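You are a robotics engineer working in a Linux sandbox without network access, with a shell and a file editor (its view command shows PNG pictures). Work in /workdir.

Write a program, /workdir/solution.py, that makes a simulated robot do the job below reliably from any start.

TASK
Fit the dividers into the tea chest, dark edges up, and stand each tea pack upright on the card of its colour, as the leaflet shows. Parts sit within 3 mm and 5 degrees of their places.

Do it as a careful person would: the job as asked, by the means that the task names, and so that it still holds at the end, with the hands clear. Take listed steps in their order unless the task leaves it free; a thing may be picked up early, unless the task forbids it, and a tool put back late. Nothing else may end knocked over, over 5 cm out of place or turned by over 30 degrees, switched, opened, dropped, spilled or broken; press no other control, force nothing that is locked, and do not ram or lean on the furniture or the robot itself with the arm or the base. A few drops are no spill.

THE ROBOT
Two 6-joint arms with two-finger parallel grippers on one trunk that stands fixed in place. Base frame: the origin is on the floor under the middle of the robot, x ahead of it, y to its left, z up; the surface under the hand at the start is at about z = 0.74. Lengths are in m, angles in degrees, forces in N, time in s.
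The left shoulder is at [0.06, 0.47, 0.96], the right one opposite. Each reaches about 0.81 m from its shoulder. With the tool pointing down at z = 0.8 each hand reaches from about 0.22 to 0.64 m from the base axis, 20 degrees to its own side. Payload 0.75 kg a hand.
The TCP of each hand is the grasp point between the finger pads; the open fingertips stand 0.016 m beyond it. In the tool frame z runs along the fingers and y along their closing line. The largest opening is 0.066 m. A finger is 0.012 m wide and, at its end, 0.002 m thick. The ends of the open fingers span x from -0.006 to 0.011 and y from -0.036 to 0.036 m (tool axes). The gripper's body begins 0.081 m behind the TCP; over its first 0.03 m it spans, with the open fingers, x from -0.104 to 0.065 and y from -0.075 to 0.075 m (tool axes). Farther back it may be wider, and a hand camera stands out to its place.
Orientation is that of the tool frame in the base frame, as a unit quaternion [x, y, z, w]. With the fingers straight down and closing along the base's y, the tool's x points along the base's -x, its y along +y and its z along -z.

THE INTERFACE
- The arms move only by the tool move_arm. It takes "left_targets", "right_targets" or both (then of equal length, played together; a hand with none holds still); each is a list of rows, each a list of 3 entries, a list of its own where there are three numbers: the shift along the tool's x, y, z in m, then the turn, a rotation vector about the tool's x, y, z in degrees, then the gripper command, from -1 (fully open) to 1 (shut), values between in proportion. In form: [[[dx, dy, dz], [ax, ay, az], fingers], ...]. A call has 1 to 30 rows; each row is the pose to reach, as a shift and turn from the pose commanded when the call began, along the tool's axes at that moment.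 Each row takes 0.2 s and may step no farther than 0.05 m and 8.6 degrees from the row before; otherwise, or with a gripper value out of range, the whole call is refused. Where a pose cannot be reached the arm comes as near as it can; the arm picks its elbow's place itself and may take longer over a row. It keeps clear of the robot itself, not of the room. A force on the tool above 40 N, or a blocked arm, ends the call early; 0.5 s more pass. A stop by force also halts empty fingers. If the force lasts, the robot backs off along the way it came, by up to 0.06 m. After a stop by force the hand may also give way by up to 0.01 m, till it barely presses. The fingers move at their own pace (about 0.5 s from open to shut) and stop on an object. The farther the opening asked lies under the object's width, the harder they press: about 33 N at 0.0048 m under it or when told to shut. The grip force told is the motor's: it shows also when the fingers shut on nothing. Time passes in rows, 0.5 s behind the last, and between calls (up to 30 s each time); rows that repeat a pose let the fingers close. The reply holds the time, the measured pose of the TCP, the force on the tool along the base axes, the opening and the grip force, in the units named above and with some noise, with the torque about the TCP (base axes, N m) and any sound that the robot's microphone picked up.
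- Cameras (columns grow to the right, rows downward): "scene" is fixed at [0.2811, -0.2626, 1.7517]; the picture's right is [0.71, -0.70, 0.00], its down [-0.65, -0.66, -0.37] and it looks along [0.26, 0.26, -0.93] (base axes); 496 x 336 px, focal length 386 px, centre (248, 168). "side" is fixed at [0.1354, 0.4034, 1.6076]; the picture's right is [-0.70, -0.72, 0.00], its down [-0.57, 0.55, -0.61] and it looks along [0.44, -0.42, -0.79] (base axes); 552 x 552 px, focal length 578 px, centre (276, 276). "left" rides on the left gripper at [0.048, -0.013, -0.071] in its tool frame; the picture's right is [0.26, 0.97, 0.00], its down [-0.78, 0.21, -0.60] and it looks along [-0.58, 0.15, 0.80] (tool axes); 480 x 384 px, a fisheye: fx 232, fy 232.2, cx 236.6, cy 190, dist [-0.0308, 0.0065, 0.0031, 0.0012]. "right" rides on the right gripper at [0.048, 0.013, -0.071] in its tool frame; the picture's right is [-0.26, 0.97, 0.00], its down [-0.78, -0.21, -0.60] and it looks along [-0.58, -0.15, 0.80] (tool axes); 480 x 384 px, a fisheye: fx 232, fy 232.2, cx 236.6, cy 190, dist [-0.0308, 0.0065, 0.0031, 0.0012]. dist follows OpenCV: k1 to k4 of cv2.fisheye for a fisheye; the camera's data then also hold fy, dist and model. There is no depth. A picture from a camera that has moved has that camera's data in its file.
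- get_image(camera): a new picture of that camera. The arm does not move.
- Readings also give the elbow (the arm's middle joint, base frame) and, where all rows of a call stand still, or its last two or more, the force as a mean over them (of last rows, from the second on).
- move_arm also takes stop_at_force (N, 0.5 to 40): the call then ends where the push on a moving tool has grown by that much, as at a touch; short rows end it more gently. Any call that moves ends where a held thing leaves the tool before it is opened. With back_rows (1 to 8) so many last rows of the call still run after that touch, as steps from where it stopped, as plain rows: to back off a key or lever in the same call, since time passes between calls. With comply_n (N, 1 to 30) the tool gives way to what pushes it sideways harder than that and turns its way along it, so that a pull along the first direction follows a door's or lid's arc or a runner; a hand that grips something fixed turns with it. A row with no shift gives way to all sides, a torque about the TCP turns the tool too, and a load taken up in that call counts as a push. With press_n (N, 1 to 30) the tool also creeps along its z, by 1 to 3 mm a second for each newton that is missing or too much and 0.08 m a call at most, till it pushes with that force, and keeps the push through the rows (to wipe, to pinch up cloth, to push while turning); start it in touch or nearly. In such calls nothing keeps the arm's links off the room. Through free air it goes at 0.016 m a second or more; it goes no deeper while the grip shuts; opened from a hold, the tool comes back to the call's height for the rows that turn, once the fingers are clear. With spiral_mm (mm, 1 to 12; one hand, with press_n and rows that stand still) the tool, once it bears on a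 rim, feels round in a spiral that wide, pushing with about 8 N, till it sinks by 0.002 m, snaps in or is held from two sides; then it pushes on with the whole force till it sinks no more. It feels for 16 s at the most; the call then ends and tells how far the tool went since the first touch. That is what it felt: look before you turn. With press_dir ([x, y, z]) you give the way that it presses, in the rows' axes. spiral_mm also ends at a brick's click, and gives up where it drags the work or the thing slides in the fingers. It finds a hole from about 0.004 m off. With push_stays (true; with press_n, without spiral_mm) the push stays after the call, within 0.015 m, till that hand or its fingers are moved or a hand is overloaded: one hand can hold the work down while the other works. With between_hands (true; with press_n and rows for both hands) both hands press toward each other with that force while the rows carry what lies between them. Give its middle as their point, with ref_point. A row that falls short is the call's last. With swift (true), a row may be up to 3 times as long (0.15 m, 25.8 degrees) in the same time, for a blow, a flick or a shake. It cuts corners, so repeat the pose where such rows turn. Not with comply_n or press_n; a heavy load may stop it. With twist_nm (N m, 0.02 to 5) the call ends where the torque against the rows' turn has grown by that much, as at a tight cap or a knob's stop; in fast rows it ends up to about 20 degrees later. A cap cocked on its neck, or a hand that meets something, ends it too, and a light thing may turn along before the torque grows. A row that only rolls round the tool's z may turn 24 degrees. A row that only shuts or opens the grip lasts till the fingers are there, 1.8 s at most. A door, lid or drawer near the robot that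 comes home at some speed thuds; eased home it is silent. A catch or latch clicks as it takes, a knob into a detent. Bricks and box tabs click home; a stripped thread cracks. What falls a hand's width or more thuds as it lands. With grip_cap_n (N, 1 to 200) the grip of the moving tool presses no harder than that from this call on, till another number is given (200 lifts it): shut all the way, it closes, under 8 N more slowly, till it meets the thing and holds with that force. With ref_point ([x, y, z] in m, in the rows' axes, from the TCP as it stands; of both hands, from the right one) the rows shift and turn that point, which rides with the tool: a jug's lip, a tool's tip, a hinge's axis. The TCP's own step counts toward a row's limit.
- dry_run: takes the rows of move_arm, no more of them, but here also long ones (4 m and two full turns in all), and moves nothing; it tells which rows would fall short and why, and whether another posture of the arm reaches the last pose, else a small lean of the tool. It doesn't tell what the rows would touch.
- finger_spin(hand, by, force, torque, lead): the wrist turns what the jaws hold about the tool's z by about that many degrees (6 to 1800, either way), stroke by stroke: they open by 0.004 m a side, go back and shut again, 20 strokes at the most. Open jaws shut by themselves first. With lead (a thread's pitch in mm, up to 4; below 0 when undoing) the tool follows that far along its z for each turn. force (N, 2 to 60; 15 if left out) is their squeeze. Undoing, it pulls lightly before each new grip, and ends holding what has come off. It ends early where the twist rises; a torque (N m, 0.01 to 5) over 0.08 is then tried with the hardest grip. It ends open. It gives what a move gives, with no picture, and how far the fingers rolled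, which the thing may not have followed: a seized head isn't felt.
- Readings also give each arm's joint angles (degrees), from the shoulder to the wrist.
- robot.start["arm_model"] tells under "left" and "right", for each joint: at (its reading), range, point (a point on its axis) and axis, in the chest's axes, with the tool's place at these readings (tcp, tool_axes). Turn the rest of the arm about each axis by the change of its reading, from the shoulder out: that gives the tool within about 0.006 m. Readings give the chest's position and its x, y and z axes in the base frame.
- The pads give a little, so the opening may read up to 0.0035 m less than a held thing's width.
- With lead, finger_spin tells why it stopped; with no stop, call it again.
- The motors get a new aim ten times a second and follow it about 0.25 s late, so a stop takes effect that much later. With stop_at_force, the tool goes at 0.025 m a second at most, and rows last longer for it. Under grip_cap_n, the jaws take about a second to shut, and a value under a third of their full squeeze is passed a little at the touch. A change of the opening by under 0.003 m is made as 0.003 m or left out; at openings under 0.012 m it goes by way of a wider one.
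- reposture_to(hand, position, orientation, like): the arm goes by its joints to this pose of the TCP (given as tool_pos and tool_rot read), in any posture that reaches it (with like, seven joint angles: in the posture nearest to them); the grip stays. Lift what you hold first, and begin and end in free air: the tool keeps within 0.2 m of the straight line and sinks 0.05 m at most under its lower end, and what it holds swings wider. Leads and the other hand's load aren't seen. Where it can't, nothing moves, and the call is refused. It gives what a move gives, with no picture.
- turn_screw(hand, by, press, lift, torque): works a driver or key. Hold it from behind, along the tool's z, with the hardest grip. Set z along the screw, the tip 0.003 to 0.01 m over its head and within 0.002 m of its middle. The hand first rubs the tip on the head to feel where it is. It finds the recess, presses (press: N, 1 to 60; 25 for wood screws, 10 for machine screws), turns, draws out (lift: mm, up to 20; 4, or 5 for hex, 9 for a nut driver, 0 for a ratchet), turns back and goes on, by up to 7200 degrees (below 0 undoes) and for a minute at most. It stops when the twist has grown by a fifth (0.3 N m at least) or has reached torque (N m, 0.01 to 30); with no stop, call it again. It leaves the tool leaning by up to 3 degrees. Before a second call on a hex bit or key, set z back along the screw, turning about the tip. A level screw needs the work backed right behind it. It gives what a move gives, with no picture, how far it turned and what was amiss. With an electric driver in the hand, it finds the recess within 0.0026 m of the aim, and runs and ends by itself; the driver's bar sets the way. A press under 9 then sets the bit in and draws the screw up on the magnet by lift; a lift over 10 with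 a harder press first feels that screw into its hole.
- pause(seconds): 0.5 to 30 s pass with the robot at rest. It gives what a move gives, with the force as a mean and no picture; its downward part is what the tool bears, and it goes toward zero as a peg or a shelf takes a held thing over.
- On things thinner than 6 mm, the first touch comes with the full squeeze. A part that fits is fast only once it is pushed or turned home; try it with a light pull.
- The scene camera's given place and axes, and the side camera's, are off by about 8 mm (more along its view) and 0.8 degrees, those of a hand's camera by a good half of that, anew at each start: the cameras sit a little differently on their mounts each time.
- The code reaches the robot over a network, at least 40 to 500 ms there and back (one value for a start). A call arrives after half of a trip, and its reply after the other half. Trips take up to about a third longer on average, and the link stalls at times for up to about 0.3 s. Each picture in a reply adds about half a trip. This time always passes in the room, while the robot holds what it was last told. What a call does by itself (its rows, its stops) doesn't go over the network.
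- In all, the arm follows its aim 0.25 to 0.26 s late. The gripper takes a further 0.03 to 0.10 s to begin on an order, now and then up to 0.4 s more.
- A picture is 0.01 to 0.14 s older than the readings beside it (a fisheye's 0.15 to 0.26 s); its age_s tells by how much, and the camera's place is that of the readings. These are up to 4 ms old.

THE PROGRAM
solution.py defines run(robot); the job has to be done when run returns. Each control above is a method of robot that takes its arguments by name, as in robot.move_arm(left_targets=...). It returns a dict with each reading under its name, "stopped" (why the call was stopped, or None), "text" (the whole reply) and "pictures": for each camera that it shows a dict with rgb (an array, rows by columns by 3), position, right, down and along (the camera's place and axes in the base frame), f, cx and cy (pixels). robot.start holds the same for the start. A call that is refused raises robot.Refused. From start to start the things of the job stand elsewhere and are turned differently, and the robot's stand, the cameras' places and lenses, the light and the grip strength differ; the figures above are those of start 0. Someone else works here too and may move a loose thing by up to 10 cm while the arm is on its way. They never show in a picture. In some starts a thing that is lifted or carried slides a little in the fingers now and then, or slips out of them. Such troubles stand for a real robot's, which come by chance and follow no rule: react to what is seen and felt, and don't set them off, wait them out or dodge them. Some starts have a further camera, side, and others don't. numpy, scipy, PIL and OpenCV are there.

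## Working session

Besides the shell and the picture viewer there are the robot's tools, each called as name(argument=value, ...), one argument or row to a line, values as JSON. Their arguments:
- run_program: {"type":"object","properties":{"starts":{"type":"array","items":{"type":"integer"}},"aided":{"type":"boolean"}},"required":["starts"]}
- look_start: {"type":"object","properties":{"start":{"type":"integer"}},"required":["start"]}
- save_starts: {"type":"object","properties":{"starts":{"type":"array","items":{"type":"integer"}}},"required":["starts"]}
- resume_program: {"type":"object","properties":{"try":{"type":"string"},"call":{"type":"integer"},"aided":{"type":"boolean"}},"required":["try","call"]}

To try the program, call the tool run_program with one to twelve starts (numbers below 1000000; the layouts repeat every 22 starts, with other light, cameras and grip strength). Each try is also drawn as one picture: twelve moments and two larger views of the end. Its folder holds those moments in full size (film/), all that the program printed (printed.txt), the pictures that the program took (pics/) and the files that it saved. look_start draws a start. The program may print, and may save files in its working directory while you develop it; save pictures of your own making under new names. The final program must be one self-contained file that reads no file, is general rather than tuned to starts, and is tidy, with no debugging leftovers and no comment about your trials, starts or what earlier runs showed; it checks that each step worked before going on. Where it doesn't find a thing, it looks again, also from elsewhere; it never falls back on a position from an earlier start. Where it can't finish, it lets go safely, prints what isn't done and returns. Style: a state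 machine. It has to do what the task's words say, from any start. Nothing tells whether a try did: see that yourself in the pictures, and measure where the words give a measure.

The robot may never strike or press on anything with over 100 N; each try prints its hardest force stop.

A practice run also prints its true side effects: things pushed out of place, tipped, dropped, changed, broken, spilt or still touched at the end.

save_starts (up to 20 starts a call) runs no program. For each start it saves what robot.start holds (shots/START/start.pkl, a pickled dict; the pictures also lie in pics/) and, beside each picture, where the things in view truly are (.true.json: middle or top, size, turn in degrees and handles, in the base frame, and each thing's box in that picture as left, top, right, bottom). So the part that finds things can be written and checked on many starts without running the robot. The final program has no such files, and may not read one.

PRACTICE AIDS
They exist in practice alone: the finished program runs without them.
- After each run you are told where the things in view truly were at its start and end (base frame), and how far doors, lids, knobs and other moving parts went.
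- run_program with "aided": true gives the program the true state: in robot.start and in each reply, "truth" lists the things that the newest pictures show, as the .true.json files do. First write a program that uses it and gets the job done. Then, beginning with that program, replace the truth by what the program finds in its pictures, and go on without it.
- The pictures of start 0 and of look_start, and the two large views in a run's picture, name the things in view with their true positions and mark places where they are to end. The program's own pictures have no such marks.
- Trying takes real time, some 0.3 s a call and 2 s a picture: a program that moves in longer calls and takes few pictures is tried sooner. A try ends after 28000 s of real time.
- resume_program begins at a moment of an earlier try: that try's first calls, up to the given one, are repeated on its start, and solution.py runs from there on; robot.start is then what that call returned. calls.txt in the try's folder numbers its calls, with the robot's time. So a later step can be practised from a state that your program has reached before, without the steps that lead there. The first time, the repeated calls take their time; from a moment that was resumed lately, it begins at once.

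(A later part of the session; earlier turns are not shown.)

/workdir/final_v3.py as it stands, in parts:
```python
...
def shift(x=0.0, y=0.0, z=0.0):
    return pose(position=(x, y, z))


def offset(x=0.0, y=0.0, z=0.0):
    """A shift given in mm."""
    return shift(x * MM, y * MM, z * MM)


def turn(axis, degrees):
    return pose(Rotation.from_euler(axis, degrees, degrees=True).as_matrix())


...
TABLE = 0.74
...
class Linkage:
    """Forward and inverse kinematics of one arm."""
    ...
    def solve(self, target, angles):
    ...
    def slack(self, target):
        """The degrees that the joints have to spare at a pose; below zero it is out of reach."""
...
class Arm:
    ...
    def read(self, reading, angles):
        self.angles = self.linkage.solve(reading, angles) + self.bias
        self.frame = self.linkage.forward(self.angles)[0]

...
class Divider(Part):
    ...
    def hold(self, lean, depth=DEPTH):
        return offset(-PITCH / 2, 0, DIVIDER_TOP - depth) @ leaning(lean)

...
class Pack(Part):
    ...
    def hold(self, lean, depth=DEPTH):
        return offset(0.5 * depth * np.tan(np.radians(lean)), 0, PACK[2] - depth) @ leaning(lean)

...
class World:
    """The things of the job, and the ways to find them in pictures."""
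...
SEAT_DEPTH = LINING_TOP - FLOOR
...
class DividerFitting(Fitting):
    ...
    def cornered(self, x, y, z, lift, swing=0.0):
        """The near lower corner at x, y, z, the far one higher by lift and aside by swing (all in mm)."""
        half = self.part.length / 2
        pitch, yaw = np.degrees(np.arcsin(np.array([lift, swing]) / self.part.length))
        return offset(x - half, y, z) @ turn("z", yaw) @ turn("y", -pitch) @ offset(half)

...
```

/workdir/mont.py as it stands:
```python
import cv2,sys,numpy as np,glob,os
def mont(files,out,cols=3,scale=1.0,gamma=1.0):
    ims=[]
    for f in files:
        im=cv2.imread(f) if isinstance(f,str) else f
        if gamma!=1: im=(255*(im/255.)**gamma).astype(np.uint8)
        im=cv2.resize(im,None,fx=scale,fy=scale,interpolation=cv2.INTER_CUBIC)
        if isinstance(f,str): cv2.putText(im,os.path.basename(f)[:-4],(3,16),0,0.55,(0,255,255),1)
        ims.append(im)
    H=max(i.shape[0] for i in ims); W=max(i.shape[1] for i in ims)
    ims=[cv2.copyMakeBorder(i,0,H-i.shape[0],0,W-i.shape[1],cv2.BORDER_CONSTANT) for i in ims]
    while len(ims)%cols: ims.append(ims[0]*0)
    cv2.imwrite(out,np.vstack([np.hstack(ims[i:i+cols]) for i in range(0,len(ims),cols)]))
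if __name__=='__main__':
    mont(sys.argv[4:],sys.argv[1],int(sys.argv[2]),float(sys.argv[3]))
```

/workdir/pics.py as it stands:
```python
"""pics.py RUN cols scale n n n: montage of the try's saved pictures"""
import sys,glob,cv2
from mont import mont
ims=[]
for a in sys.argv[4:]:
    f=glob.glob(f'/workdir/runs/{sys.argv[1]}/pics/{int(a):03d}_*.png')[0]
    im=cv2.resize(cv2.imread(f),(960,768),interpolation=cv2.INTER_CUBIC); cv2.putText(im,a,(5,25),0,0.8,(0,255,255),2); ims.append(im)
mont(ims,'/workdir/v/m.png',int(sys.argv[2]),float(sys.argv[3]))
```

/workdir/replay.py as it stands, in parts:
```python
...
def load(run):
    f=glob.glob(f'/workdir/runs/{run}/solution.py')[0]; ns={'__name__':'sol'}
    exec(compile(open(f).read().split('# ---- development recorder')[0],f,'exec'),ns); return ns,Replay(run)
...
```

run_program(
  starts=[136,137,138,139,140,141,142,143,144,145,146,147],
)

```text
start 136: the program ran to its end; ended at 685 s after 411 calls; force stops 0; side effects: none; picture: runs/049_start136/film.png
truly, at the start (base frame, m): long divider middle [0.58, 0.294, 0.773], turned -78.0 degrees; short divider middle [0.403, 0.258, 0.773], turned -78.0 degrees; short divider middle [0.462, 0.27, 0.773], turned -78.0 degrees; short divider middle [0.521, 0.282, 0.773], turned -78.0 degrees; black tea pack middle [0.628, -0.374, 0.785], turned -80.0 degrees; blue tea pack middle [0.501, -0.229, 0.785], turned -84.0 degrees; green tea pack middle [0.715, -0.277, 0.785], turned -84.0 degrees; yellow tea pack middle [0.528, -0.391, 0.785], turned -81.0 degrees; red tea pack middle [0.601, -0.213, 0.785], turned -83.0 degrees; orange tea pack middle [0.702, -0.196, 0.785], turned -82.0 degrees; purple tea pack middle [0.514, -0.31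, 0.785], turned -79.0 degrees; white tea pack middle [0.615, -0.293, 0.785], turned -78.0 degrees; divider holder middle [0.492, 0.276, 0.753], turned -78.0 degrees; divider tray middle [0.511, 0.28, 0.746], turned -78.0 degrees; cocoa drink box middle [0.357, -0.844, 0.757], turned 11.0 degrees; raisin box middle [0.48, -0.823, 0.75], turned 7.0 degrees
truly, at the end (base frame, m): long divider middle [0.522, -0.015, 0.774], turned -86.0 degrees; short divider middle [0.519, 0.032, 0.774], turned 4.0 degrees; short divider middle [0.526, -0.063, 0.774], turned 3.0 degrees; short divider middle [0.523, -0.016, 0.774], turned 4.0 degrees; black tea pack middle [0.556, 0.058, 0.792], turned -87.0 degrees; blue tea pack middle [0.559, 0.011, 0.792], turned -87.0 degrees; green tea pack middle [0.564, -0.038, 0.792], turned -86.0 degrees; yellow tea pack middle [0.565, -0.086, 0.792], turned -87.0 degrees; red tea pack middle [0.478, 0.055, 0.792], turned -87.0 degrees; orange tea pack middle [0.482, 0.007, 0.792], turned -85.0 degrees; purple tea pack middle [0.484, -0.042, 0.792], turned -86.0 degrees; white tea pack middle [0.487, -0.09, 0.792], turned -86.0 degrees; breakfast tray middle [0.34, 0.74, 0.749], turned -81.0 degrees; cocoa drink box middle [0.357, -0.844, 0.757], turned 11.0 degrees; raisin box middle [0.48, -0.823, 0.75], turned 7.0 degrees

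start 137: the program ran to its end; ended at 722 s after 470 calls; force stops 0; side effects: none; picture: runs/049_start137/film.png
truly, at the start (base frame, m): long divider middle [0.648, 0.236, 0.773], turned -96.0 degrees; short divider middle [0.469, 0.255, 0.773], turned -96.0 degrees; short divider middle [0.529, 0.248, 0.773], turned -96.0 degrees; short divider middle [0.588, 0.242, 0.773], turned -96.0 degrees; black tea pack middle [0.507, -0.425, 0.785], turned -95.0 degrees; blue tea pack middle [0.423, -0.251, 0.785], turned -99.0 degrees; green tea pack middle [0.617, -0.354, 0.785], turned -99.0 degrees; yellow tea pack middle [0.406, -0.414, 0.785], turned -96.0 degrees; red tea pack middle [0.524, -0.262, 0.785], turned -98.0 degrees; orange tea pack middle [0.626, -0.273, 0.785], turned -97.0 degrees; purple tea pack middle [0.414, -0.333, 0.785], turned -94.0 degrees; white tea pack middle [0.516, -0.344, 0.785], turned -93.0 degrees; tea tray middle [0.516, -0.344, 0.746], turned -96.0 degrees; tea chest middle [0.502, -0.045, 0.77], turned -96.0 degrees
truly, at the end (base frame, m): long divider middle [0.5, -0.037, 0.774], turned -98.0 degrees; short divider middle [0.507, 0.01, 0.774], turned -8.0 degrees; short divider middle [0.494, -0.085, 0.774], turned -8.0 degrees; short divider middle [0.5, -0.038, 0.774], turned -8.0 degrees; black tea pack middle [0.55, 0.029, 0.792], turned -97.0 degrees; blue tea pack middle [0.543, -0.019, 0.792], turned -97.0 degrees; green tea pack middle [0.535, -0.067, 0.792], turned -98.0 degrees; yellow tea pack middle [0.529, -0.113, 0.792], turned -98.0 degrees; red tea pack middle [0.472, 0.038, 0.792], turned -97.0 degrees; orange tea pack middle [0.465, -0.009, 0.792], turned -98.0 degrees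; purple tea pack middle [0.458, -0.054, 0.792], turned -98.0 degrees; white tea pack middle [0.452, -0.103, 0.792], turned -98.0 degrees; raisin box middle [0.244, -0.817, 0.75], turned -8.0 degrees; cocoa drink box middle [0.12, -0.804, 0.757], turned -4.0 degrees; cheese pack middle [0.358, -0.83, 0.75], turned -5.0 degrees; breakfast tray middle [0.53, 0.726, 0.749], turned -96.0 degrees

start 138: the program ran to its end; ended at 672 s after 433 calls; force stops 0; side effects: none; picture: runs/049_start138/film.png
truly, at the start (base frame, m): long divider middle [0.647, 0.24, 0.773], turned -95.0 degrees; short divider middle [0.467, 0.256, 0.773], turned -95.0 degrees; short divider middle [0.527, 0.25, 0.773], turned -95.0 degrees; short divider middle [0.587, 0.245, 0.773], turned -95.0 degrees; black tea pack middle [0.517, -0.423, 0.785], turned -94.0 degrees; blue tea pack middle [0.43, -0.251, 0.785], turned -98.0 degrees; green tea pack middle [0.626, -0.351, 0.785], turned -98.0 degrees; yellow tea pack middle [0.416, -0.414, 0.785], turned -95.0 degrees; red tea pack middle [0.532, -0.26, 0.785], turned -97.0 degrees; orange tea pack middle [0.633, -0.269, 0.785], turned -96.0 degrees; purple tea pack middle [0.423, -0.333, 0.785], turned -93.0 degrees; white tea pack middle [0.525, -0.342, 0.785], turned -92.0 degrees; tea chest middle [0.506, -0.044, 0.77], turned -95.0 degrees; tea tray middle [0.525, -0.342, 0.746], turned -95.0 degrees; divider holder middle [0.557, 0.248, 0.753], turned -95.0 degrees; divider tray middle [0.577, 0.246, 0.746], turned -95.0 degrees
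truly, at the end (base frame, m): long divider middle [0.504, -0.04, 0.774], turned -96.0 degrees; short divider middle [0.51, 0.007, 0.774], turned -6.0 degrees; short divider middle [0.499, -0.088, 0.774], turned -6.0 degrees; short divider middle [0.504, -0.041, 0.774], turned -6.0 degrees; black tea pack middle [0.552, 0.027, 0.792], turned -96.0 degrees; blue tea pack middle [0.546, -0.022, 0.792], turned -97.0 degrees; green tea pack middle [0.54, -0.068, 0.792], turned -96.0 degrees; yellow tea pack middle [0.534, -0.116, 0.792], turned -96.0 degrees; red tea pack middle [0.474, 0.035, 0.792], turned -96.0 degrees; orange tea pack middle [0.468, -0.013, 0.792], turned -96.0 degrees; purple tea pack middle [0.462, -0.06, 0.792], turned -96.0 degrees; white tea pack middle [0.457, -0.108, 0.792], turned -96.0 degrees; cocoa drink box middle [0.136, -0.809, 0.757], turned -3.0 degrees; raisin box middle [0.261, -0.82, 0.75], turned -7.0 degrees; cheese pack middle [0.375, -0.83, 0.75], turned -4.0 degrees; breakfast tray middle [0.52, 0.728, 0.749], turned -95.0 degrees

start 139: the program ran to its end; ended at 780 s after 432 calls; force stops 0; side effects: none; picture: runs/049_start139/film.png
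truly, at the start (base frame, m): long divider middle [0.696, 0.295, 0.773], turned -100.0 degrees; short divider middle [0.518, 0.327, 0.773], turned -100.0 degrees; short divider middle [0.578, 0.317, 0.773], turned -100.0 degrees; short divider middle [0.637, 0.306, 0.773], turned -100.0 degrees; black tea pack middle [0.507, -0.354, 0.785], turned -99.0 degrees; blue tea pack middle [0.436, -0.174, 0.785], turned -103.0 degrees; green tea pack middle [0.622, -0.291, 0.785], turned -103.0 degrees; yellow tea pack middle [0.407, -0.335, 0.785], turned -100.0 degrees; red tea pack middle [0.536, -0.192, 0.785], turned -102.0 degrees; orange tea pack middle [0.637, -0.21, 0.785], turned -101.0 degrees; purple tea pack middle [0.422, -0.255, 0.785], turned -98.0 degrees; white tea pack middle [0.496, -0.276, 0.785], turned 18.0 degrees; tea tray middle [0.522, -0.273, 0.746], turned -100.0 degrees; tea chest middle [0.53, 0.025, 0.77], turned -100.0 degrees
truly, at the end (base frame, m): long divider middle [0.527, 0.026, 0.774], turned -83.0 degrees; short divider middle [0.522, 0.073, 0.774], turned 7.0 degrees; short divider middle [0.533, -0.022, 0.774], turned 7.0 degrees; short divider middle [0.527, 0.025, 0.774], turned 7.0 degrees; black tea pack middle [0.558, 0.1, 0.792], turned 97.0 degrees; blue tea pack middle [0.562, 0.053, 0.792], turned -83.0 degrees; green tea pack middle [0.57, 0.007, 0.792], turned -83.0 degrees; yellow tea pack middle [0.574, -0.041, 0.792], turned -83.0 degrees; red tea pack middle [0.48, 0.092, 0.792], turned -83.0 degrees; orange tea pack middle [0.487, 0.045, 0.792], turned -83.0 degrees; purple tea pack middle [0.49, -0.003, 0.792], turned -83.0 degrees; white tea pack middle [0.497, -0.05, 0.792], turned 97.0 degrees; raisin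 box middle [0.217, -0.726, 0.75], turned -12.0 degrees; cocoa drink box middle [0.094, -0.704, 0.757], turned -8.0 degrees; cheese pack middle [0.33, -0.746, 0.75], turned -9.0 degrees

start 140: the program ran to its end; ended at 730 s after 457 calls; force stops 0; side effects: none; picture: runs/049_start140/film.png
truly, at the start (base frame, m): long divider middle [0.613, 0.272, 0.773], turned -93.0 degrees; short divider middle [0.433, 0.28, 0.773], turned -93.0 degrees; short divider middle [0.493, 0.278, 0.773], turned -93.0 degrees; short divider middle [0.553, 0.275, 0.773], turned -93.0 degrees; black tea pack middle [0.525, -0.371, 0.785], turned -91.0 degrees; blue tea pack middle [0.428, -0.204, 0.785], turned -95.0 degrees; green tea pack middle [0.63, -0.293, 0.785], turned -95.0 degrees; yellow tea pack middle [0.423, -0.368, 0.785], turned -92.0 degrees; red tea pack middle [0.53, -0.207, 0.785], turned -94.0 degrees; orange tea pack middle [0.632, -0.211, 0.785], turned -93.0 degrees; purple tea pack middle [0.426, -0.286, 0.785], turned -90.0 degrees; white tea pack middle [0.528, -0.289, 0.785], turned -89.0 degrees; tea chest middle [0.493, 0.007, 0.77], turned -92.0 degrees; tea tray middle [0.528, -0.289, 0.746], turned -92.0 degrees; divider holder middle [0.523, 0.276, 0.753], turned -93.0 degrees; divider tray middle [0.543, 0.275, 0.746], turned -93.0 degrees
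truly, at the end (base frame, m): long divider middle [0.491, 0.004, 0.774], turned -81.0 degrees; short divider middle [0.483, 0.051, 0.774], turned 9.0 degrees; short divider middle [0.498, -0.044, 0.774], turned 9.0 degrees; short divider middle [0.49, 0.003, 0.774], turned 9.0 degrees; black tea pack middle [0.517, 0.08, 0.792], turned -81.0 degrees; blue tea pack middle [0.525, 0.033, 0.792], turned -81.0 degrees; green tea pack middle [0.533, -0.014, 0.792], turned -81.0 degrees; yellow tea pack middle [0.54, -0.061, 0.792], turned 99.0 degrees; red tea pack middle [0.44, 0.068, 0.792], turned -81.0 degrees; orange tea pack middle [0.449, 0.021, 0.792], turned -81.0 degrees; purple tea pack middle [0.455, -0.027, 0.792], turned -81.0 degrees; white tea pack middle [0.462, -0.074, 0.792], turned -81.0 degrees; cocoa drink box middle [0.165, -0.777, 0.757], turned 0.0 degrees; raisin box middle [0.29, -0.781, 0.75], turned -4.0 degrees; cheese pack middle [0.405, -0.785, 0.75], turned -1.0 degrees; breakfast tray middle [0.465, 0.779, 0.749], turned -92.0 degrees
pick_part: the left arm stopped: stopped in row 7 (left hand): the held thing left the tool; the commanded pose is now the measured one

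start 141: the program ran to its end; ended at 697 s after 476 calls; force stops 0; side effects: none; picture: runs/049_start141/film.png
truly, at the start (base frame, m): long divider middle [0.635, 0.322, 0.773], turned -94.0 degrees; short divider middle [0.455, 0.333, 0.773], turned -94.0 degrees; short divider middle [0.515, 0.329, 0.773], turned -94.0 degrees; short divider middle [0.575, 0.326, 0.773], turned -94.0 degrees; black tea pack middle [0.536, -0.364, 0.785], turned -92.0 degrees; blue tea pack middle [0.442, -0.195, 0.785], turned -96.0 degrees; green tea pack middle [0.642, -0.287, 0.785], turned -96.0 degrees; yellow tea pack middle [0.434, -0.359, 0.785], turned -93.0 degrees; red tea pack middle [0.544, -0.2, 0.785], turned -95.0 degrees; orange tea pack middle [0.646, -0.205, 0.785], turned -94.0 degrees; purple tea pack middle [0.438, -0.277, 0.785], turned -91.0 degrees; white tea pack middle [0.559, -0.303, 0.785], turned 85.0 degrees; cheese pack middle [0.411, -0.777, 0.75], turned -2.0 degrees; raisin box middle [0.296, -0.771, 0.75], turned -5.0 degrees; tea chest middle [0.509, 0.015, 0.77], turned -93.0 degrees; divider holder middle [0.545, 0.328, 0.753], turned -94.0 degrees
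truly, at the end (base frame, m): long divider middle [0.502, 0.01, 0.774], turned -78.0 degrees; short divider middle [0.492, 0.057, 0.774], turned 12.0 degrees; short divider middle [0.513, -0.037, 0.774], turned 12.0 degrees; short divider middle [0.503, 0.01, 0.774], turned 12.0 degrees; black tea pack middle [0.525, 0.088, 0.792], turned -78.0 degrees; blue tea pack middle [0.536, 0.04, 0.792], turned -78.0 degrees; green tea pack middle [0.546, -0.006, 0.792], turned -78.0 degrees; yellow tea pack middle [0.556, -0.054, 0.792], turned -78.0 degrees; red tea pack middle [0.45, 0.072, 0.792], turned -78.0 degrees; orange tea pack middle [0.459, 0.024, 0.792], turned -78.0 degrees; purple tea pack middle [0.47, -0.021, 0.792], turned -78.0 degrees; white tea pack middle [0.48, -0.069, 0.792], turned 103.0 degrees; cocoa drink box middle [0.171, -0.765, 0.757], turned -1.0 degrees; raisin box middle [0.296, -0.771, 0.75], turned -5.0 degrees; cheese pack middle [0.411, -0.777, 0.75], turned -2.0 degrees; breakfast tray middle [0.491, 0.786, 0.749], turned -93.0 degrees

start 142: the program ran to its end; ended at 735 s after 475 calls; force stops 0; side effects: none; picture: runs/049_start142/film.png
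truly, at the start (base frame, m): long divider middle [0.63, 0.312, 0.773], turned -87.0 degrees; short divider middle [0.45, 0.303, 0.773], turned -87.0 degrees; short divider middle [0.51, 0.306, 0.773], turned -87.0 degrees; short divider middle [0.57, 0.309, 0.773], turned -87.0 degrees; black tea pack middle [0.593, -0.362, 0.785], turned -86.0 degrees; blue tea pack middle [0.483, -0.204, 0.785], turned -90.0 degrees; green tea pack middle [0.691, -0.275, 0.785], turned -90.0 degrees; yellow tea pack middle [0.491, -0.367, 0.785], turned -87.0 degrees; red tea pack middle [0.585, -0.199, 0.785], turned -89.0 degrees; orange tea pack middle [0.687, -0.194, 0.785], turned -88.0 degrees; purple tea pack middle [0.487, -0.285, 0.785], turned -85.0 degrees; white tea pack middle [0.6, -0.274, 0.785], turned -102.0 degrees; tea chest middle [0.53, 0.012, 0.77], turned -87.0 degrees; tea tray middle [0.589, -0.28, 0.746], turned -87.0 degrees; divider holder middle [0.54, 0.308, 0.753], turned -87.0 degrees; divider tray middle [0.56, 0.309, 0.746], turned -87.0 degrees
truly, at the end (base frame, m): long divider middle [0.53, 0.008, 0.774], turned -81.0 degrees; short divider middle [0.522, 0.055, 0.774], turned 9.0 degrees; short divider middle [0.537, -0.039, 0.774], turned 9.0 degrees; short divider middle [0.53, 0.008, 0.774], turned 9.0 degrees; black tea pack middle [0.557, 0.085, 0.792], turned -81.0 degrees; blue tea pack middle [0.566, 0.038, 0.792], turned -81.0 degrees; green tea pack middle [0.572, -0.009, 0.792], turned -81.0 degrees; yellow tea pack middle [0.579, -0.056, 0.792], turned -82.0 degrees; red tea pack middle [0.48, 0.073, 0.792], turned -82.0 degrees; orange tea pack middle [0.486, 0.025, 0.792], turned -81.0 degrees; purple tea pack middle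 [0.495, -0.022, 0.792], turned -81.0 degrees; white tea pack middle [0.502, -0.07, 0.792], turned -81.0 degrees; cocoa drink box middle [0.269, -0.797, 0.757], turned 5.0 degrees; raisin box middle [0.394, -0.791, 0.75], turned 1.0 degrees; breakfast tray middle [0.437, 0.778, 0.749], turned -87.0 degrees; cheese pack middle [0.509, -0.785, 0.75], turned 4.0 degrees

start 143: the program ran to its end; ended at 626 s after 393 calls; force stops 0; side effects: none; picture: runs/049_start143/film.png
truly, at the start (base frame, m): long divider middle [0.602, 0.33, 0.773], turned -87.0 degrees; short divider middle [0.422, 0.321, 0.773], turned -87.0 degrees; short divider middle [0.482, 0.324, 0.773], turned -87.0 degrees; short divider middle [0.542, 0.327, 0.773], turned -87.0 degrees; black tea pack middle [0.56, -0.344, 0.785], turned -87.0 degrees; blue tea pack middle [0.453, -0.183, 0.785], turned -91.0 degrees; green tea pack middle [0.659, -0.259, 0.785], turned -91.0 degrees; yellow tea pack middle [0.458, -0.347, 0.785], turned -88.0 degrees; red tea pack middle [0.555, -0.18, 0.785], turned -90.0 degrees; orange tea pack middle [0.657, -0.177, 0.785], turned -89.0 degrees; purple tea pack middle [0.455, -0.265, 0.785], turned -86.0 degrees; white tea pack middle [0.557, -0.262, 0.785], turned -85.0 degrees; tea chest middle [0.502, 0.03, 0.77], turned -87.0 degrees; tea tray middle [0.557, -0.262, 0.746], turned -88.0 degrees; divider holder middle [0.512, 0.326, 0.753], turned -87.0 degrees; divider tray middle [0.532, 0.327, 0.746], turned -87.0 degrees
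truly, at the end (base frame, m): long divider middle [0.498, 0.02, 0.774], turned -75.0 degrees; short divider middle [0.486, 0.067, 0.774], turned 15.0 degrees; short divider middle [0.51, -0.026, 0.774], turned 15.0 degrees; short divider middle [0.499, 0.02, 0.774], turned 15.0 degrees; black tea pack middle [0.517, 0.099, 0.792], turned -75.0 degrees; blue tea pack middle [0.53, 0.052, 0.792], turned -74.0 degrees; green tea pack middle [0.542, 0.006, 0.792], turned -75.0 degrees; yellow tea pack middle [0.554, -0.04, 0.792], turned -75.0 degrees; red tea pack middle [0.442, 0.078, 0.792], turned -74.0 degrees; orange tea pack middle [0.454, 0.033, 0.792], turned -76.0 degrees; purple tea pack middle [0.467, -0.014, 0.792], turned -76.0 degrees; white tea pack middle [0.479, -0.06, 0.792], turned -77.0 degrees; cocoa drink box middle [0.243, -0.78, 0.757], turned 5.0 degrees; raisin box middle [0.368, -0.773, 0.75], turned 1.0 degrees; breakfast tray middle [0.408, 0.796, 0.749], turned -87.0 degrees; cheese pack middle [0.483, -0.767, 0.75], turned 4.0 degrees

start 144: the program ran to its end; ended at 753 s after 504 calls; force stops 0; side effects: none; picture: runs/049_start144/film.png
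truly, at the start (base frame, m): long divider middle [0.628, 0.263, 0.773], turned -93.0 degrees; short divider middle [0.448, 0.273, 0.773], turned -93.0 degrees; short divider middle [0.508, 0.27, 0.773], turned -93.0 degrees; short divider middle [0.568, 0.267, 0.773], turned -93.0 degrees; black tea pack middle [0.523, -0.404, 0.785], turned -92.0 degrees; blue tea pack middle [0.429, -0.235, 0.785], turned -96.0 degrees; green tea pack middle [0.629, -0.327, 0.785], turned -96.0 degrees; yellow tea pack middle [0.421, -0.399, 0.785], turned -93.0 degrees; red tea pack middle [0.531, -0.24, 0.785], turned -95.0 degrees; orange tea pack middle [0.633, -0.246, 0.785], turned -94.0 degrees; purple tea pack middle [0.425, -0.317, 0.785], turned -91.0 degrees; white tea pack middle [0.551, -0.334, 0.785], turned -167.0 degrees; tea chest middle [0.497, -0.025, 0.77], turned -93.0 degrees; divider holder middle [0.538, 0.268, 0.753], turned -93.0 degrees; divider tray middle [0.558, 0.267, 0.746], turned -93.0 degrees; tea tray middle [0.527, -0.322, 0.746], turned -93.0 degrees
truly, at the end (base frame, m): long divider middle [0.496, -0.024, 0.774], turned -89.0 degrees; short divider middle [0.495, 0.024, 0.774], turned 1.0 degrees; short divider middle [0.496, -0.072, 0.774], turned 1.0 degrees; short divider middle [0.496, -0.024, 0.774], turned 1.0 degrees; black tea pack middle [0.533, 0.049, 0.792], turned -89.0 degrees; blue tea pack middle [0.534, 0.001, 0.792], turned -89.0 degrees; green tea pack middle [0.534, -0.047, 0.792], turned -89.0 degrees; yellow tea pack middle [0.536, -0.096, 0.792], turned -89.0 degrees; red tea pack middle [0.455, 0.046, 0.792], turned -89.0 degrees; orange tea pack middle [0.457, -0.001, 0.792], turned -88.0 degrees; purple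 tea pack middle [0.456, -0.048, 0.792], turned -90.0 degrees; white tea pack middle [0.458, -0.096, 0.792], turned -88.0 degrees; cocoa drink box middle [0.156, -0.803, 0.757], turned -1.0 degrees; raisin box middle [0.281, -0.81, 0.75], turned -5.0 degrees; cheese pack middle [0.396, -0.816, 0.75], turned -2.0 degrees; breakfast tray middle [0.483, 0.747, 0.749], turned -93.0 degrees
fit_part: the right divider does not enter its second slot

start 145: the program ran to its end; ended at 691 s after 426 calls; force stops 0; side effects: none; picture: runs/049_start145/film.png
truly, at the start (base frame, m): long divider middle [0.639, 0.325, 0.773], turned -90.0 degrees; short divider middle [0.459, 0.326, 0.773], turned -90.0 degrees; short divider middle [0.519, 0.326, 0.773], turned -90.0 degrees; short divider middle [0.579, 0.326, 0.773], turned -90.0 degrees; black tea pack middle [0.574, -0.383, 0.785], turned -89.0 degrees; blue tea pack middle [0.472, -0.219, 0.785], turned -93.0 degrees; green tea pack middle [0.676, -0.301, 0.785], turned -93.0 degrees; yellow tea pack middle [0.472, -0.383, 0.785], turned -90.0 degrees; red tea pack middle [0.574, -0.219, 0.785], turned -92.0 degrees; orange tea pack middle [0.676, -0.219, 0.785], turned -91.0 degrees; purple tea pack middle [0.472, -0.301, 0.785], turned -88.0 degrees; white tea pack middle [0.574, -0.301, 0.785], turned -87.0 degrees; divider holder middle [0.549, 0.326, 0.753], turned -90.0 degrees; tea chest middle [0.529, -0.006, 0.77], turned -90.0 degrees; divider tray middle [0.569, 0.326, 0.746], turned -90.0 degrees; tea tray middle [0.574, -0.301, 0.746], turned -90.0 degrees
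truly, at the end (base frame, m): long divider middle [0.524, -0.01, 0.774], turned -87.0 degrees; short divider middle [0.522, 0.038, 0.774], turned 3.0 degrees; short divider middle [0.526, -0.057, 0.774], turned 3.0 degrees; short divider middle [0.524, -0.01, 0.774], turned 3.0 degrees; black tea pack middle [0.561, 0.064, 0.792], turned -87.0 degrees; blue tea pack middle [0.563, 0.015, 0.792], turned -87.0 degrees; green tea pack middle [0.565, -0.032, 0.792], turned -87.0 degrees; yellow tea pack middle [0.566, -0.081, 0.792], turned -88.0 degrees; red tea pack middle [0.482, 0.058, 0.792], turned -88.0 degrees; orange tea pack middle [0.483, 0.012, 0.792], turned -87.0 degrees; purple tea pack middle [0.486, -0.036, 0.792], turned -87.0 degrees; white tea pack middle [0.488, -0.084, 0.792], turned -87.0 degrees; cocoa drink box middle [0.228, -0.8, 0.757], turned 2.0 degrees; raisin box middle [0.353, -0.801, 0.75], turned -2.0 degrees; cheese pack middle [0.468, -0.801, 0.75], turned 1.0 degrees; breakfast tray middle [0.476, 0.764, 0.749], turned -90.0 degrees

start 146: the program ran to its end; ended at 228 s after 112 calls; force stops 0; side effects: none; picture: runs/049_start146/film.png
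truly, at the start (base frame, m): long divider middle [0.607, 0.258, 0.773], turned -81.0 degrees; short divider middle [0.429, 0.23, 0.773], turned -81.0 degrees; short divider middle [0.489, 0.239, 0.773], turned -81.0 degrees; short divider middle [0.548, 0.249, 0.773], turned -81.0 degrees; black tea pack middle [0.645, -0.454, 0.785], turned -80.0 degrees; blue tea pack middle [0.52, -0.307, 0.785], turned -84.0 degrees; green tea pack middle [0.734, -0.357, 0.785], turned -84.0 degrees; yellow tea pack middle [0.545, -0.469, 0.785], turned -81.0 degrees; red tea pack middle [0.621, -0.292, 0.785], turned -83.0 degrees; orange tea pack middle [0.722, -0.276, 0.785], turned -82.0 degrees; purple tea pack middle [0.532, -0.388, 0.785], turned -79.0 degrees; white tea pack middle [0.639, -0.388, 0.785], turned 93.0 degrees; cocoa drink box middle [0.367, -0.919, 0.757], turned 11.0 degrees; divider holder middle [0.518, 0.244, 0.753], turned -81.0 degrees; divider tray middle [0.538, 0.247, 0.746], turned -81.0 degrees; tea chest middle [0.544, -0.088, 0.77], turned -81.0 degrees
truly, at the end (base frame, m): long divider middle [0.265, 0.164, 0.763], turned -90.0 degrees; short divider middle [0.429, 0.23, 0.773], turned -81.0 degrees; short divider middle [0.489, 0.239, 0.773], turned -81.0 degrees; short divider middle [0.548, 0.249, 0.773], turned -81.0 degrees; black tea pack middle [0.645, -0.454, 0.785], turned -80.0 degrees; blue tea pack middle [0.52, -0.307, 0.785], turned -84.0 degrees; green tea pack middle [0.734, -0.357, 0.785], turned -84.0 degrees; yellow tea pack middle [0.545, -0.469, 0.785], turned -81.0 degrees; red tea pack middle [0.621, -0.292, 0.785], turned -83.0 degrees; orange tea pack middle [0.722, -0.276, 0.785], turned -82.0 degrees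; purple tea pack middle [0.532, -0.388, 0.785], turned -79.0 degrees; white tea pack middle [0.639, -0.388, 0.785], turned 93.0 degrees; breakfast tray middle [0.374, 0.665, 0.749], turned -81.0 degrees; cocoa drink box middle [0.367, -0.919, 0.757], turned 11.0 degrees
fit_part: the left arm does not reach [ 0.33 -0.03  0.81]
fit_part: the left arm does not reach [ 0.33 -0.03  0.86]
fit_part: the left arm does not reach [ 0.33 -0.03  0.86]
fit_part: the left arm does not reach [ 0.33 -0.03  0.86]
Not done: the long divider is not in its place.
Not done: the middle divider is not in its place.
Not done: the right divider is not in its place.
Not done: the left divider is not in its place.
Not done: the black pack is not in its place.
Not done: the blue pack is not in its place.
Not done: the green pack is not in its place.
Not done: the yellow pack is not in its place.
Not done: the red pack is not in its place.
Not done: the orange pack is not in its place.
Not done: the purple pack is not in its place.
Not done: the white pack is not in its place.

start 147: the program ran to its end; ended at 875 s after 441 calls; force stops 0; side effects: none; picture: runs/049_start147/film.png
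truly, at the start (base frame, m): long divider middle [0.63, 0.307, 0.773], turned -91.0 degrees; short divider middle [0.45, 0.31, 0.773], turned -91.0 degrees; short divider middle [0.51, 0.309, 0.773], turned -91.0 degrees; short divider middle [0.57, 0.308, 0.773], turned -91.0 degrees; black tea pack middle [0.53, -0.398, 0.785], turned -92.0 degrees; blue tea pack middle [0.437, -0.229, 0.785], turned -96.0 degrees; green tea pack middle [0.636, -0.322, 0.785], turned -96.0 degrees; yellow tea pack middle [0.428, -0.393, 0.785], turned -93.0 degrees; red tea pack middle [0.538, -0.235, 0.785], turned -95.0 degrees; orange tea pack middle [0.64, -0.24, 0.785], turned -94.0 degrees; purple tea pack middle [0.432, -0.311, 0.785], turned -91.0 degrees; white tea pack middle [0.541, -0.325, 0.785], turned 96.0 degrees; tea chest middle [0.505, -0.02, 0.77], turned -93.0 degrees; divider holder middle [0.54, 0.308, 0.753], turned -91.0 degrees; divider tray middle [0.56, 0.308, 0.746], turned -91.0 degrees; tea tray middle [0.534, -0.317, 0.746], turned -93.0 degrees
truly, at the end (base frame, m): long divider middle [0.505, -0.014, 0.774], turned -89.0 degrees; short divider middle [0.504, 0.033, 0.774], turned 1.0 degrees; short divider middle [0.506, -0.063, 0.774], turned 1.0 degrees; short divider middle [0.505, -0.015, 0.774], turned 1.0 degrees; black tea pack middle [0.543, 0.058, 0.792], turned -89.0 degrees; blue tea pack middle [0.544, 0.011, 0.792], turned -89.0 degrees; green tea pack middle [0.544, -0.038, 0.792], turned -90.0 degrees; yellow tea pack middle [0.546, -0.087, 0.792], turned -89.0 degrees; red tea pack middle [0.465, 0.057, 0.792], turned -89.0 degrees; orange tea pack middle [0.466, 0.009, 0.792], turned -88.0 degrees; purple tea pack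 middle [0.466, -0.039, 0.792], turned -90.0 degrees; white tea pack middle [0.467, -0.088, 0.792], turned 91.0 degrees; cocoa drink box middle [0.163, -0.797, 0.757], turned -1.0 degrees; raisin box middle [0.287, -0.804, 0.75], turned -5.0 degrees; cheese pack middle [0.402, -0.81, 0.75], turned -2.0 degrees; breakfast tray middle [0.492, 0.752, 0.749], turned -93.0 degrees
```

View /workdir/runs/049_start146/film.png

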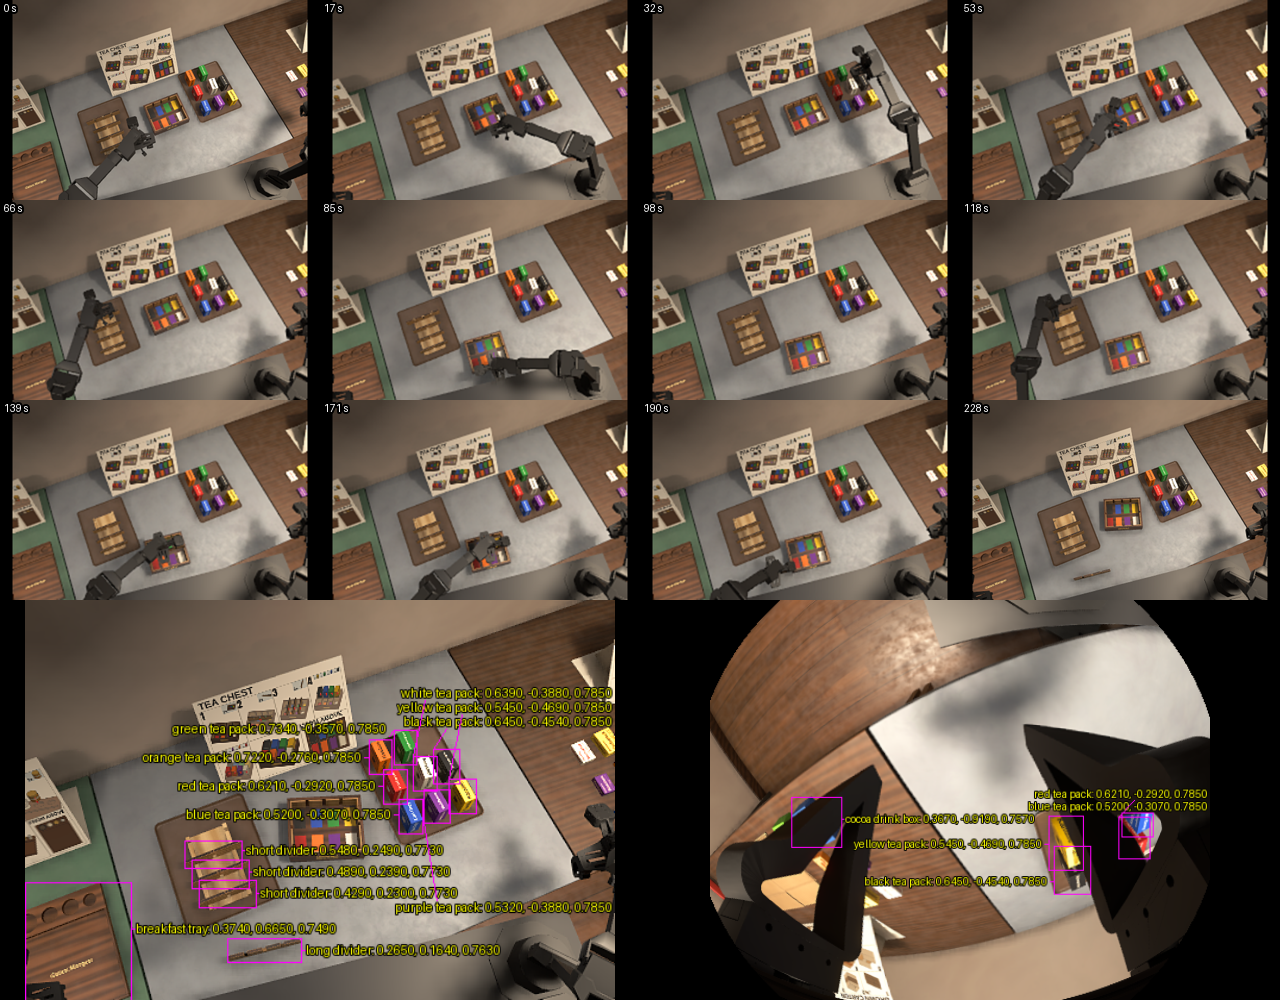

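```bash
cd /workdir && ls runs/049_start146 runs/049_start146/pics | head -80; cat runs/049_start146/calls.txt | cut -c1-220 | sed -n 50,115p
```

```text
runs/049_start146:
calls.txt
film
film.png
pics
printed.txt
solution.py

runs/049_start146/pics:
000_left.json
000_left.png
000_right.json
000_right.png
000_scene.json
000_scene.png
000_side.json
000_side.png
003_scene.json
003_scene.png
007_right.json
007_right.png
009_right.json
009_right.png
012_right.json
012_right.png
014_right.json
014_right.png
017_right.json
017_right.png
019_right.json
019_right.png
022_right.json
022_right.png
028_left.json
028_left.png
030_left.json
030_left.png
033_left.json
033_left.png
035_left.json
035_left.png
038_left.json
038_left.png
040_left.json
040_left.png
043_left.json
043_left.png
049_right.json
049_right.png
051_right.json
051_right.png
053_right.json
053_right.png
064_right.json
064_right.png
069_left.json
069_left.png
072_left.json
072_left.png
074_left.json
074_left.png
083_left.json
083_left.png
089_left.json
089_left.png
092_left.json
092_left.png
094_left.json
094_left.png
098_left.json
098_left.png
101_left.json
101_left.png
103_left.json
103_left.png
108_left.json
108_left.png
128_right.json
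128_right.png
136_right.json
50 92.6 s move_arm
51 92.9 s get_image
52 94.6 s move_arm
53 97.8 s reposture_to
54 102.0 s move_arm
55 102.2 s get_image
56 105.8 s move_arm
57 106.0 s get_image
58 109.2 s move_arm
59 109.4 s get_image
60 111.8 s move_arm
61 113.0 s move_arm
62 114.1 s move_arm
63 115.4 s move_arm
64 117.8 s move_arm
65 122.5 s move_arm
66 122.7 s get_image
67 126.6 s move_arm
68 127.8 s move_arm
69 128.9 s move_arm
70 132.1 s move_arm
71 132.3 s get_image
72 138.9 s move_arm
73 139.1 s get_image
74 145.2 s move_arm
75 145.4 s get_image
76 148.8 s move_arm
77 153.6 s move_arm
78 153.8 s get_image
79 161.7 s move_arm
80 162.0 s get_image
81 168.8 s move_arm
82 169.1 s get_image
83 170.9 s move_arm
84 172.9 s move_arm
85 174.4 s move_arm
86 174.6 s get_image
87 176.4 s move_arm
88 177.8 s move_arm
89 178.9 s move_arm
90 180.1 s move_arm
91 184.5 s move_arm
92 186.2 s move_arm
93 187.3 s move_arm
94 188.5 s move_arm
95 190.2 s move_arm
96 191.6 s move_arm
97 194.3 s move_arm
98 195.6 s move_arm
99 197.2 s move_arm
100 198.5 s move_arm
101 201.5 s reposture_to
102 205.8 s move_arm
103 206.1 s get_image
104 208.6 s move_arm
105 210.4 s move_arm
106 217.2 s move_arm
107 218.1 s move_arm
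108 221.2 s move_arm
109 223.2 s move_arm
110 223.4 s get_image
111 225.5 s move_arm
112 228.3 s reposture_to
```

save_starts(
  starts=[146],
)

```text
shots/146: start.pkl, pics/000_scene.true.json, pics/000_right.true.json, pics/000_left.true.json, pics/000_side.true.json
```

```bash
cd /workdir && cat devtail.py; cat tt.py; cat trace.py; ls shots | wc -l; ls shots | head -100 | tr '\n' ' '; for f in runs/049_start146/pics/0{64,69,72,74,83,89,92,94}_*.json; do echo $f; cat $f | tr -d ' \n' | cut -c1-400; echo; done
```

```text
# ---- development recorder
import pickle as _pickle, traceback as _tb
class _Rec:
    def __init__(s,r):
        s.r=r; s.start=r.start; s.Refused=r.Refused; s.log=[('start',{},s.slim(r.start))]
    def slim(s,rep):
        rep=dict(rep); rep['pictures']={k:{**d,'rgb':cv2.imencode('.png',d['rgb'])[1]} for k,d in rep.get('pictures',{}).items()}; return rep
    def __getattr__(s,name):
        def call(**kw):
            try: rep=getattr(s.r,name)(**kw)
            except s.r.Refused as e:
                s.log.append((name,kw,str(e))); raise
            s.log.append((name,kw,s.slim(rep))); return rep
        return call
_run=run
def run(robot):
    global REC
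    REC=_Rec(robot)
    try: _run(REC)
    finally: _pickle.dump(REC.log,open('log.pkl','wb'))
import sys,pickle
L=pickle.load(open(f'runs/{sys.argv[1]}/log.pkl','rb'))
for i in range(int(sys.argv[3]),int(sys.argv[4])+1):
    r=L[i][2]
    if isinstance(r,dict) and r['pictures']:
        print(i,*[(t['centre'],t['yaw'],t.get('tilt'),t.get('foot_top_z')) for t in r.get('truth',[]) if any(n in t['name'] for n in sys.argv[2].split(','))])
"""trace.py RUN: replay a try, write runs/RUN/trace.txt and annotated pictures to /tmp/tr/RUN/NNNN.jpg"""
import sys,os,replay,lib,traceback
from lib import np,cv2,fmt
def trace(run,hook=None):
    ns,rob=replay.load(run); out=open(f'/workdir/runs/{run}/trace.txt','w') if os.access(f'/workdir/runs/{run}',os.W_OK) else open(f'/tmp/{run}.txt','w'); d=f'/tmp/tr/{run}'; os.makedirs(d,exist_ok=True)
    def P(*a): print(f'{rob.i:4d}',*a,file=out)
    ns['print']=lambda *a:P('PRINT',*a); inv=ns['inverse']; st={'fit':None}
    def wrap(cls,name,before=None,after=None):
        if cls is None: f=ns[name]
        elif name in ns[cls].__dict__: f=getattr(ns[cls],name)
        else: return
        def g(*a,**k):
            if before: before(*a,**k)
            r=f(*a,**k)
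            if after: after(r,*a,**k)
            return r
        g.__name__=name
        if cls is None: ns[name]=g
        else: setattr(ns[cls],name,g)
    def afit(f,w,view,thing,frame,cov,*a,**k):
        if not st.get('quiet'): P(f'      fit {thing.name} q={f.quality:.2f} n={f.count} d=',fmt(inv(frame)@f.frame))
        if not hasattr(view,'fits'): view.fits={}; view.i=rob.i
        if thing not in view.fits or f.quality>=view.fits[thing].quality: view.fits[thing]=f
        im=lib.canvas(view,2,mask=False)
        for g in view.fits.values(): lib.drawfit(im,g)
        cv2.putText(im,f'{view.i} '+' '.join(f'{t.name[:6]} {g.quality:.2f}' for t,g in view.fits.items()),(5,25),0,0.8,(0,255,255),2)
        cv2.imwrite(f'{d}/{view.i:04d}.jpg',im,[1,92])
    wrap('World','fit',after=afit)
    wrap('World','seek',before=lambda *a:st.update(quiet=1),after=lambda r,w,views,part,*a:P('   SOUGHT',[round(float(v.fits[part].quality),2) for v in views],part.carrier and 'seated',(part.frame[:3,3]*1e3).round(),'up',part.frame[:3,2].round(2)))
    wrap('Arm','look',before=lambda *a:st.update(quiet=0))
    def amove(r,arm,*t,**k):
        e=ns['to_vector'](arm.frame@inv(t[-1])); rep=rob.log[rob.i][2]; F=st['fit']; x=''
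        if F and F.part.carrier is arm: x='  at '+(str(F.ends().ravel().round(1)) if hasattr(F,'ends') else fmt(F.place()))
        P(f"   {'move' if k.get('free',True) else 'FEEL'} {arm.side[0]} {(t[-1][:3,3]*1e3).round(0)} err {((arm.frame-t[-1])[:3,3]*1e3).round(1)} {np.degrees(e[3:]).round(1)} w={arm.width:.1f} F={rep[arm.side+'_ft_force']}{x}")
    wrap('Arm','move',after=amove)
    def asend(r,arm,*a,**k):
        t=rob.log[rob.i][2]['text']
        for l in t.split('\n'):
            if not any(l.startswith(p) for p in('time','left_','right_','chest ','truth','left joints','right joints')) and l.strip() and l not in st: st[l]=1; P('TEXT',l[:200])
    wrap('Arm','send',after=asend)
    wrap('Arm','grip',after=lambda r,arm,*a:P('   grip',a,'w=%.1f'%arm.width))
    wrap(None,'find_biases',after=lambda r,arms,*a:P('   bias',[a.bias for a in arms]))
    wrap('Arm','find_mount',after=lambda r,arm,*a:P('   mount',r,fmt(arm.mount@inv(arm.told_mount))))
    def aheld(r,w,view,part):
        d=ns['to_vector'](inv(st['held'])@part.local)
        if abs(d[:3]).max()>.003 or abs(d[3:]).max()>.04: P('   SLID',part.name,fmt(inv(st['held'])@part.local))
    wrap('World','locate_held',before=lambda w,v,part:st.update(held=part.local),after=aheld)
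    wrap('Part','error',after=lambda r,p:P('   CHECK',p.name,'%.1f'%r,fmt(inv(p.seat)@p.local)))
    wrap('Fitting','__init__',after=lambda r,F,*a:st.update(fit=F))
    wrap('Fitting','look',after=lambda r,F,*a,**k:P('   SEEN',F.ends().ravel().round(1) if hasattr(F,'ends') else '',fmt(F.place())))
    for cls in('DividerFitting','PackFitting'):
        for n,f in list(ns[cls].__dict__.items()):
            if callable(f) and n not in('cornered','ends'): wrap(cls,n,before=lambda *a,n=n,**k:P('  >',n))
    for n,f in list(ns['Job'].__dict__.items()):
        if callable(f) and f.__code__.co_argcount==1 and n not in('run','step_done','holding'): wrap('Job',n,before=lambda j,n=n:P('STATE',n,j.part and j.part.name,'t=%.0f'%rob.time))
    if hook: hook(ns,rob,wrap,P)
    try: replay.play(ns,rob)
    except Exception: P(traceback.format_exc())
    out.close(); return out.name
if __name__=='__main__':
    for r in sys.argv[1:]: print(trace(r))
23
0 1 10 11 12 13 14 146 15 16 17 18 19 2 20 21 3 4 5 6 7 8 9 runs/049_start146/pics/064_right.json
{"position":[0.2222,-0.099,0.9317],"right":[-0.9693,0.196,-0.1485],"down":[0.0374,0.7143,0.6989],"along":[0.243,0.6718,-0.6997],"f":232.0,"cx":236.6,"cy":190.0,"fy":232.2,"dist":[-0.0308,0.0065,0.0031,0.0012],"model":"fisheye","age_s":0.202}

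runs/049_start146/pics/069_left.json
{"position":[0.5835,0.3258,0.9285],"right":[0.936,0.3519,-0.0105],"down":[0.2791,-0.7235,0.6314],"along":[0.2145,-0.5939,-0.7754],"f":232.0,"cx":236.6,"cy":190.0,"fy":232.2,"dist":[-0.0308,0.0065,0.0031,0.0012],"model":"fisheye","age_s":0.22}

runs/049_start146/pics/072_left.json
{"position":[0.5849,0.3266,0.8911],"right":[0.9369,0.3497,0.0052],"down":[0.264,-0.7168,0.6453],"along":[0.2293,-0.6032,-0.7639],"f":232.0,"cx":236.6,"cy":190.0,"fy":232.2,"dist":[-0.0308,0.0065,0.0031,0.0012],"model":"fisheye","age_s":0.233}

runs/049_start146/pics/074_left.json
{"position":[0.5845,0.3267,0.8541],"right":[0.937,0.3492,0.0053],"down":[0.2621,-0.7132,0.6502],"along":[0.2309,-0.6079,-0.7597],"f":232.0,"cx":236.6,"cy":190.0,"fy":232.2,"dist":[-0.0308,0.0065,0.0031,0.0012],"model":"fisheye","age_s":0.248}

runs/049_start146/pics/083_left.json
{"position":[0.3159,0.043,0.9232],"right":[0.9758,0.2177,-0.0209],"down":[0.1551,-0.622,0.7675],"along":[0.1541,-0.7521,-0.6408],"f":232.0,"cx":236.6,"cy":190.0,"fy":232.2,"dist":[-0.0308,0.0065,0.0031,0.0012],"model":"fisheye","age_s":0.226}

runs/049_start146/pics/089_left.json
{"position":[0.316,0.0523,0.8914],"right":[0.977,0.2112,-0.0286],"down":[0.1547,-0.6105,0.7767],"along":[0.1466,-0.7634,-0.6291],"f":232.0,"cx":236.6,"cy":190.0,"fy":232.2,"dist":[-0.0308,0.0065,0.0031,0.0012],"model":"fisheye","age_s":0.23}

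runs/049_start146/pics/092_left.json
{"position":[0.318,0.0379,0.8944],"right":[0.974,0.2263,0.0035],"down":[0.1646,-0.7186,0.6757],"along":[0.1555,-0.6576,-0.7371],"f":232.0,"cx":236.6,"cy":190.0,"fy":232.2,"dist":[-0.0308,0.0065,0.0031,0.0012],"model":"fisheye","age_s":0.224}

runs/049_start146/pics/094_left.json
{"position":[0.3176,0.0381,0.8929],"right":[0.9761,0.217,0.0077],"down":[0.1554,-0.7229,0.6732],"along":[0.1517,-0.656,-0.7394],"f":232.0,"cx":236.6,"cy":190.0,"fy":232.2,"dist":[-0.0308,0.0065,0.0031,0.0012],"model":"fisheye","age_s":0.243}
```

```bash
cd /workdir && cat > /tmp/k.py <<'E'
import pickle,numpy as np
ns={}; exec(open('final_v3.py').read(),ns); globals().update(ns)
np.set_printoptions(suppress=True,precision=1,linewidth=200)
st=pickle.load(open('shots/146/start.pkl','rb'))
L=Linkage(st,'left'); print(L.limits.T, L.shoulder)
w=World(); d=w.dividers[0]
pickf=shift(0.607,0.258,0.75)@turn('z',-81)
for cy in (-0.045,-0.02,0.0):
  chest=shift(0.33,cy,TABLE)@turn('z',0)
  print('chest y',cy)
  for lean in (5,10,15,20,25):
    h=d.hold(lean)
    out=[]
    for f in (pickf,offset(z=55)@pickf,chest@d.seat,offset(z=55)@chest@d.seat):
        out.append(round(L.slack(f@h),1))
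    class F(DividerFitting): pass
    f=F(w,None,d)
    for p in (f.cornered(10,0,SEAT_DEPTH+20,32),f.cornered(10,0,f.ENTRY,32),f.cornered(-2,0,f.ENTRY,12),f.cornered(-2,0,f.ENTRY,2)):
        out.append(round(L.slack(chest@d.seat@p@h),1))
    print(lean,np.array(out),L.solve(chest@d.seat@f.cornered(-2,0,f.ENTRY,2)@h,L.zero))
E
python3 - < /tmp/k.py; python3 pics.py 049_start146 3 0.45 74 83 89 92 94 98
```

```text
[[-175. -104.    2. -175.   11. -175.]
 [ 175.   70.  155.  175.  126.  175.]] [0.1 0.5 1. ]
chest y -0.045
5 [12.9 10.7 19.2 19.2 28.7 28.5 25.8 21.8] [ 60.2  46.7  62.2   3.   66.3 -31. ]
10 [15.9 14.1 22.4 25.9 33.5 31.  28.8 26.6] [ 59.2  43.4  68.9   6.3  58.7 -33.7]
15 [17.4 17.5 25.1 30.2 34.8 30.9 31.2 29.3] [ 58.1  40.7  75.   10.4  51.5 -37.5]
20 [18.4 20.6 27.2 32.6 28.9 25.2 30.4 31.5] [ 57.   38.5  80.4  15.7  44.8 -42.6]
25 [19.  23.4 24.2 30.8 23.8 20.5 24.7 27.7] [ 55.9  36.7  85.3  22.8  38.7 -49.6]
chest y -0.02
5 [12.9 10.7 23.7 28.  35.  32.5 30.1 27.8] [ 58.8  42.2  70.9   3.2  62.2 -32.6]
10 [15.9 14.1 26.5 31.6 37.4 34.6 32.7 30.7] [ 57.7  39.3  76.8   6.8  55.2 -35.8]
15 [17.4 17.5 28.7 34.1 32.6 28.6 34.  33.1] [ 56.6  36.9  82.1  11.4  48.5 -40.1]
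20 [18.4 20.6 27.6 34.6 27.2 23.4 28.1 31.2] [ 55.4  35.   87.   17.3  42.2 -45.9]
25 [19.  23.4 22.  28.7 22.8 19.5 23.  25.6] [ 54.1  33.4  91.5  25.1  36.6 -53.7]
chest y 0.0
5 [12.9 10.7 26.9 32.  38.1 35.5 33.2 31.1] [ 57.6  38.9  77.    3.4  59.4 -34. ]
10 [15.9 14.1 29.4 34.7 36.9 32.7 35.6 33.7] [ 56.5  36.3  82.4   7.3  52.7 -37.6]
15 [17.4 17.5 31.4 37.1 31.1 27.1 32.1 35.4] [ 55.2  34.1  87.3  12.2  46.4 -42.3]
20 [18.4 20.6 25.6 32.8 26.1 22.4 26.6 29.5] [ 54.   32.3  91.9  18.6  40.5 -48.6]
25 [19.  23.4 20.5 27.3 22.2 18.9 21.9 24.2] [ 52.6  31.   96.   27.   35.2 -57.2]
```

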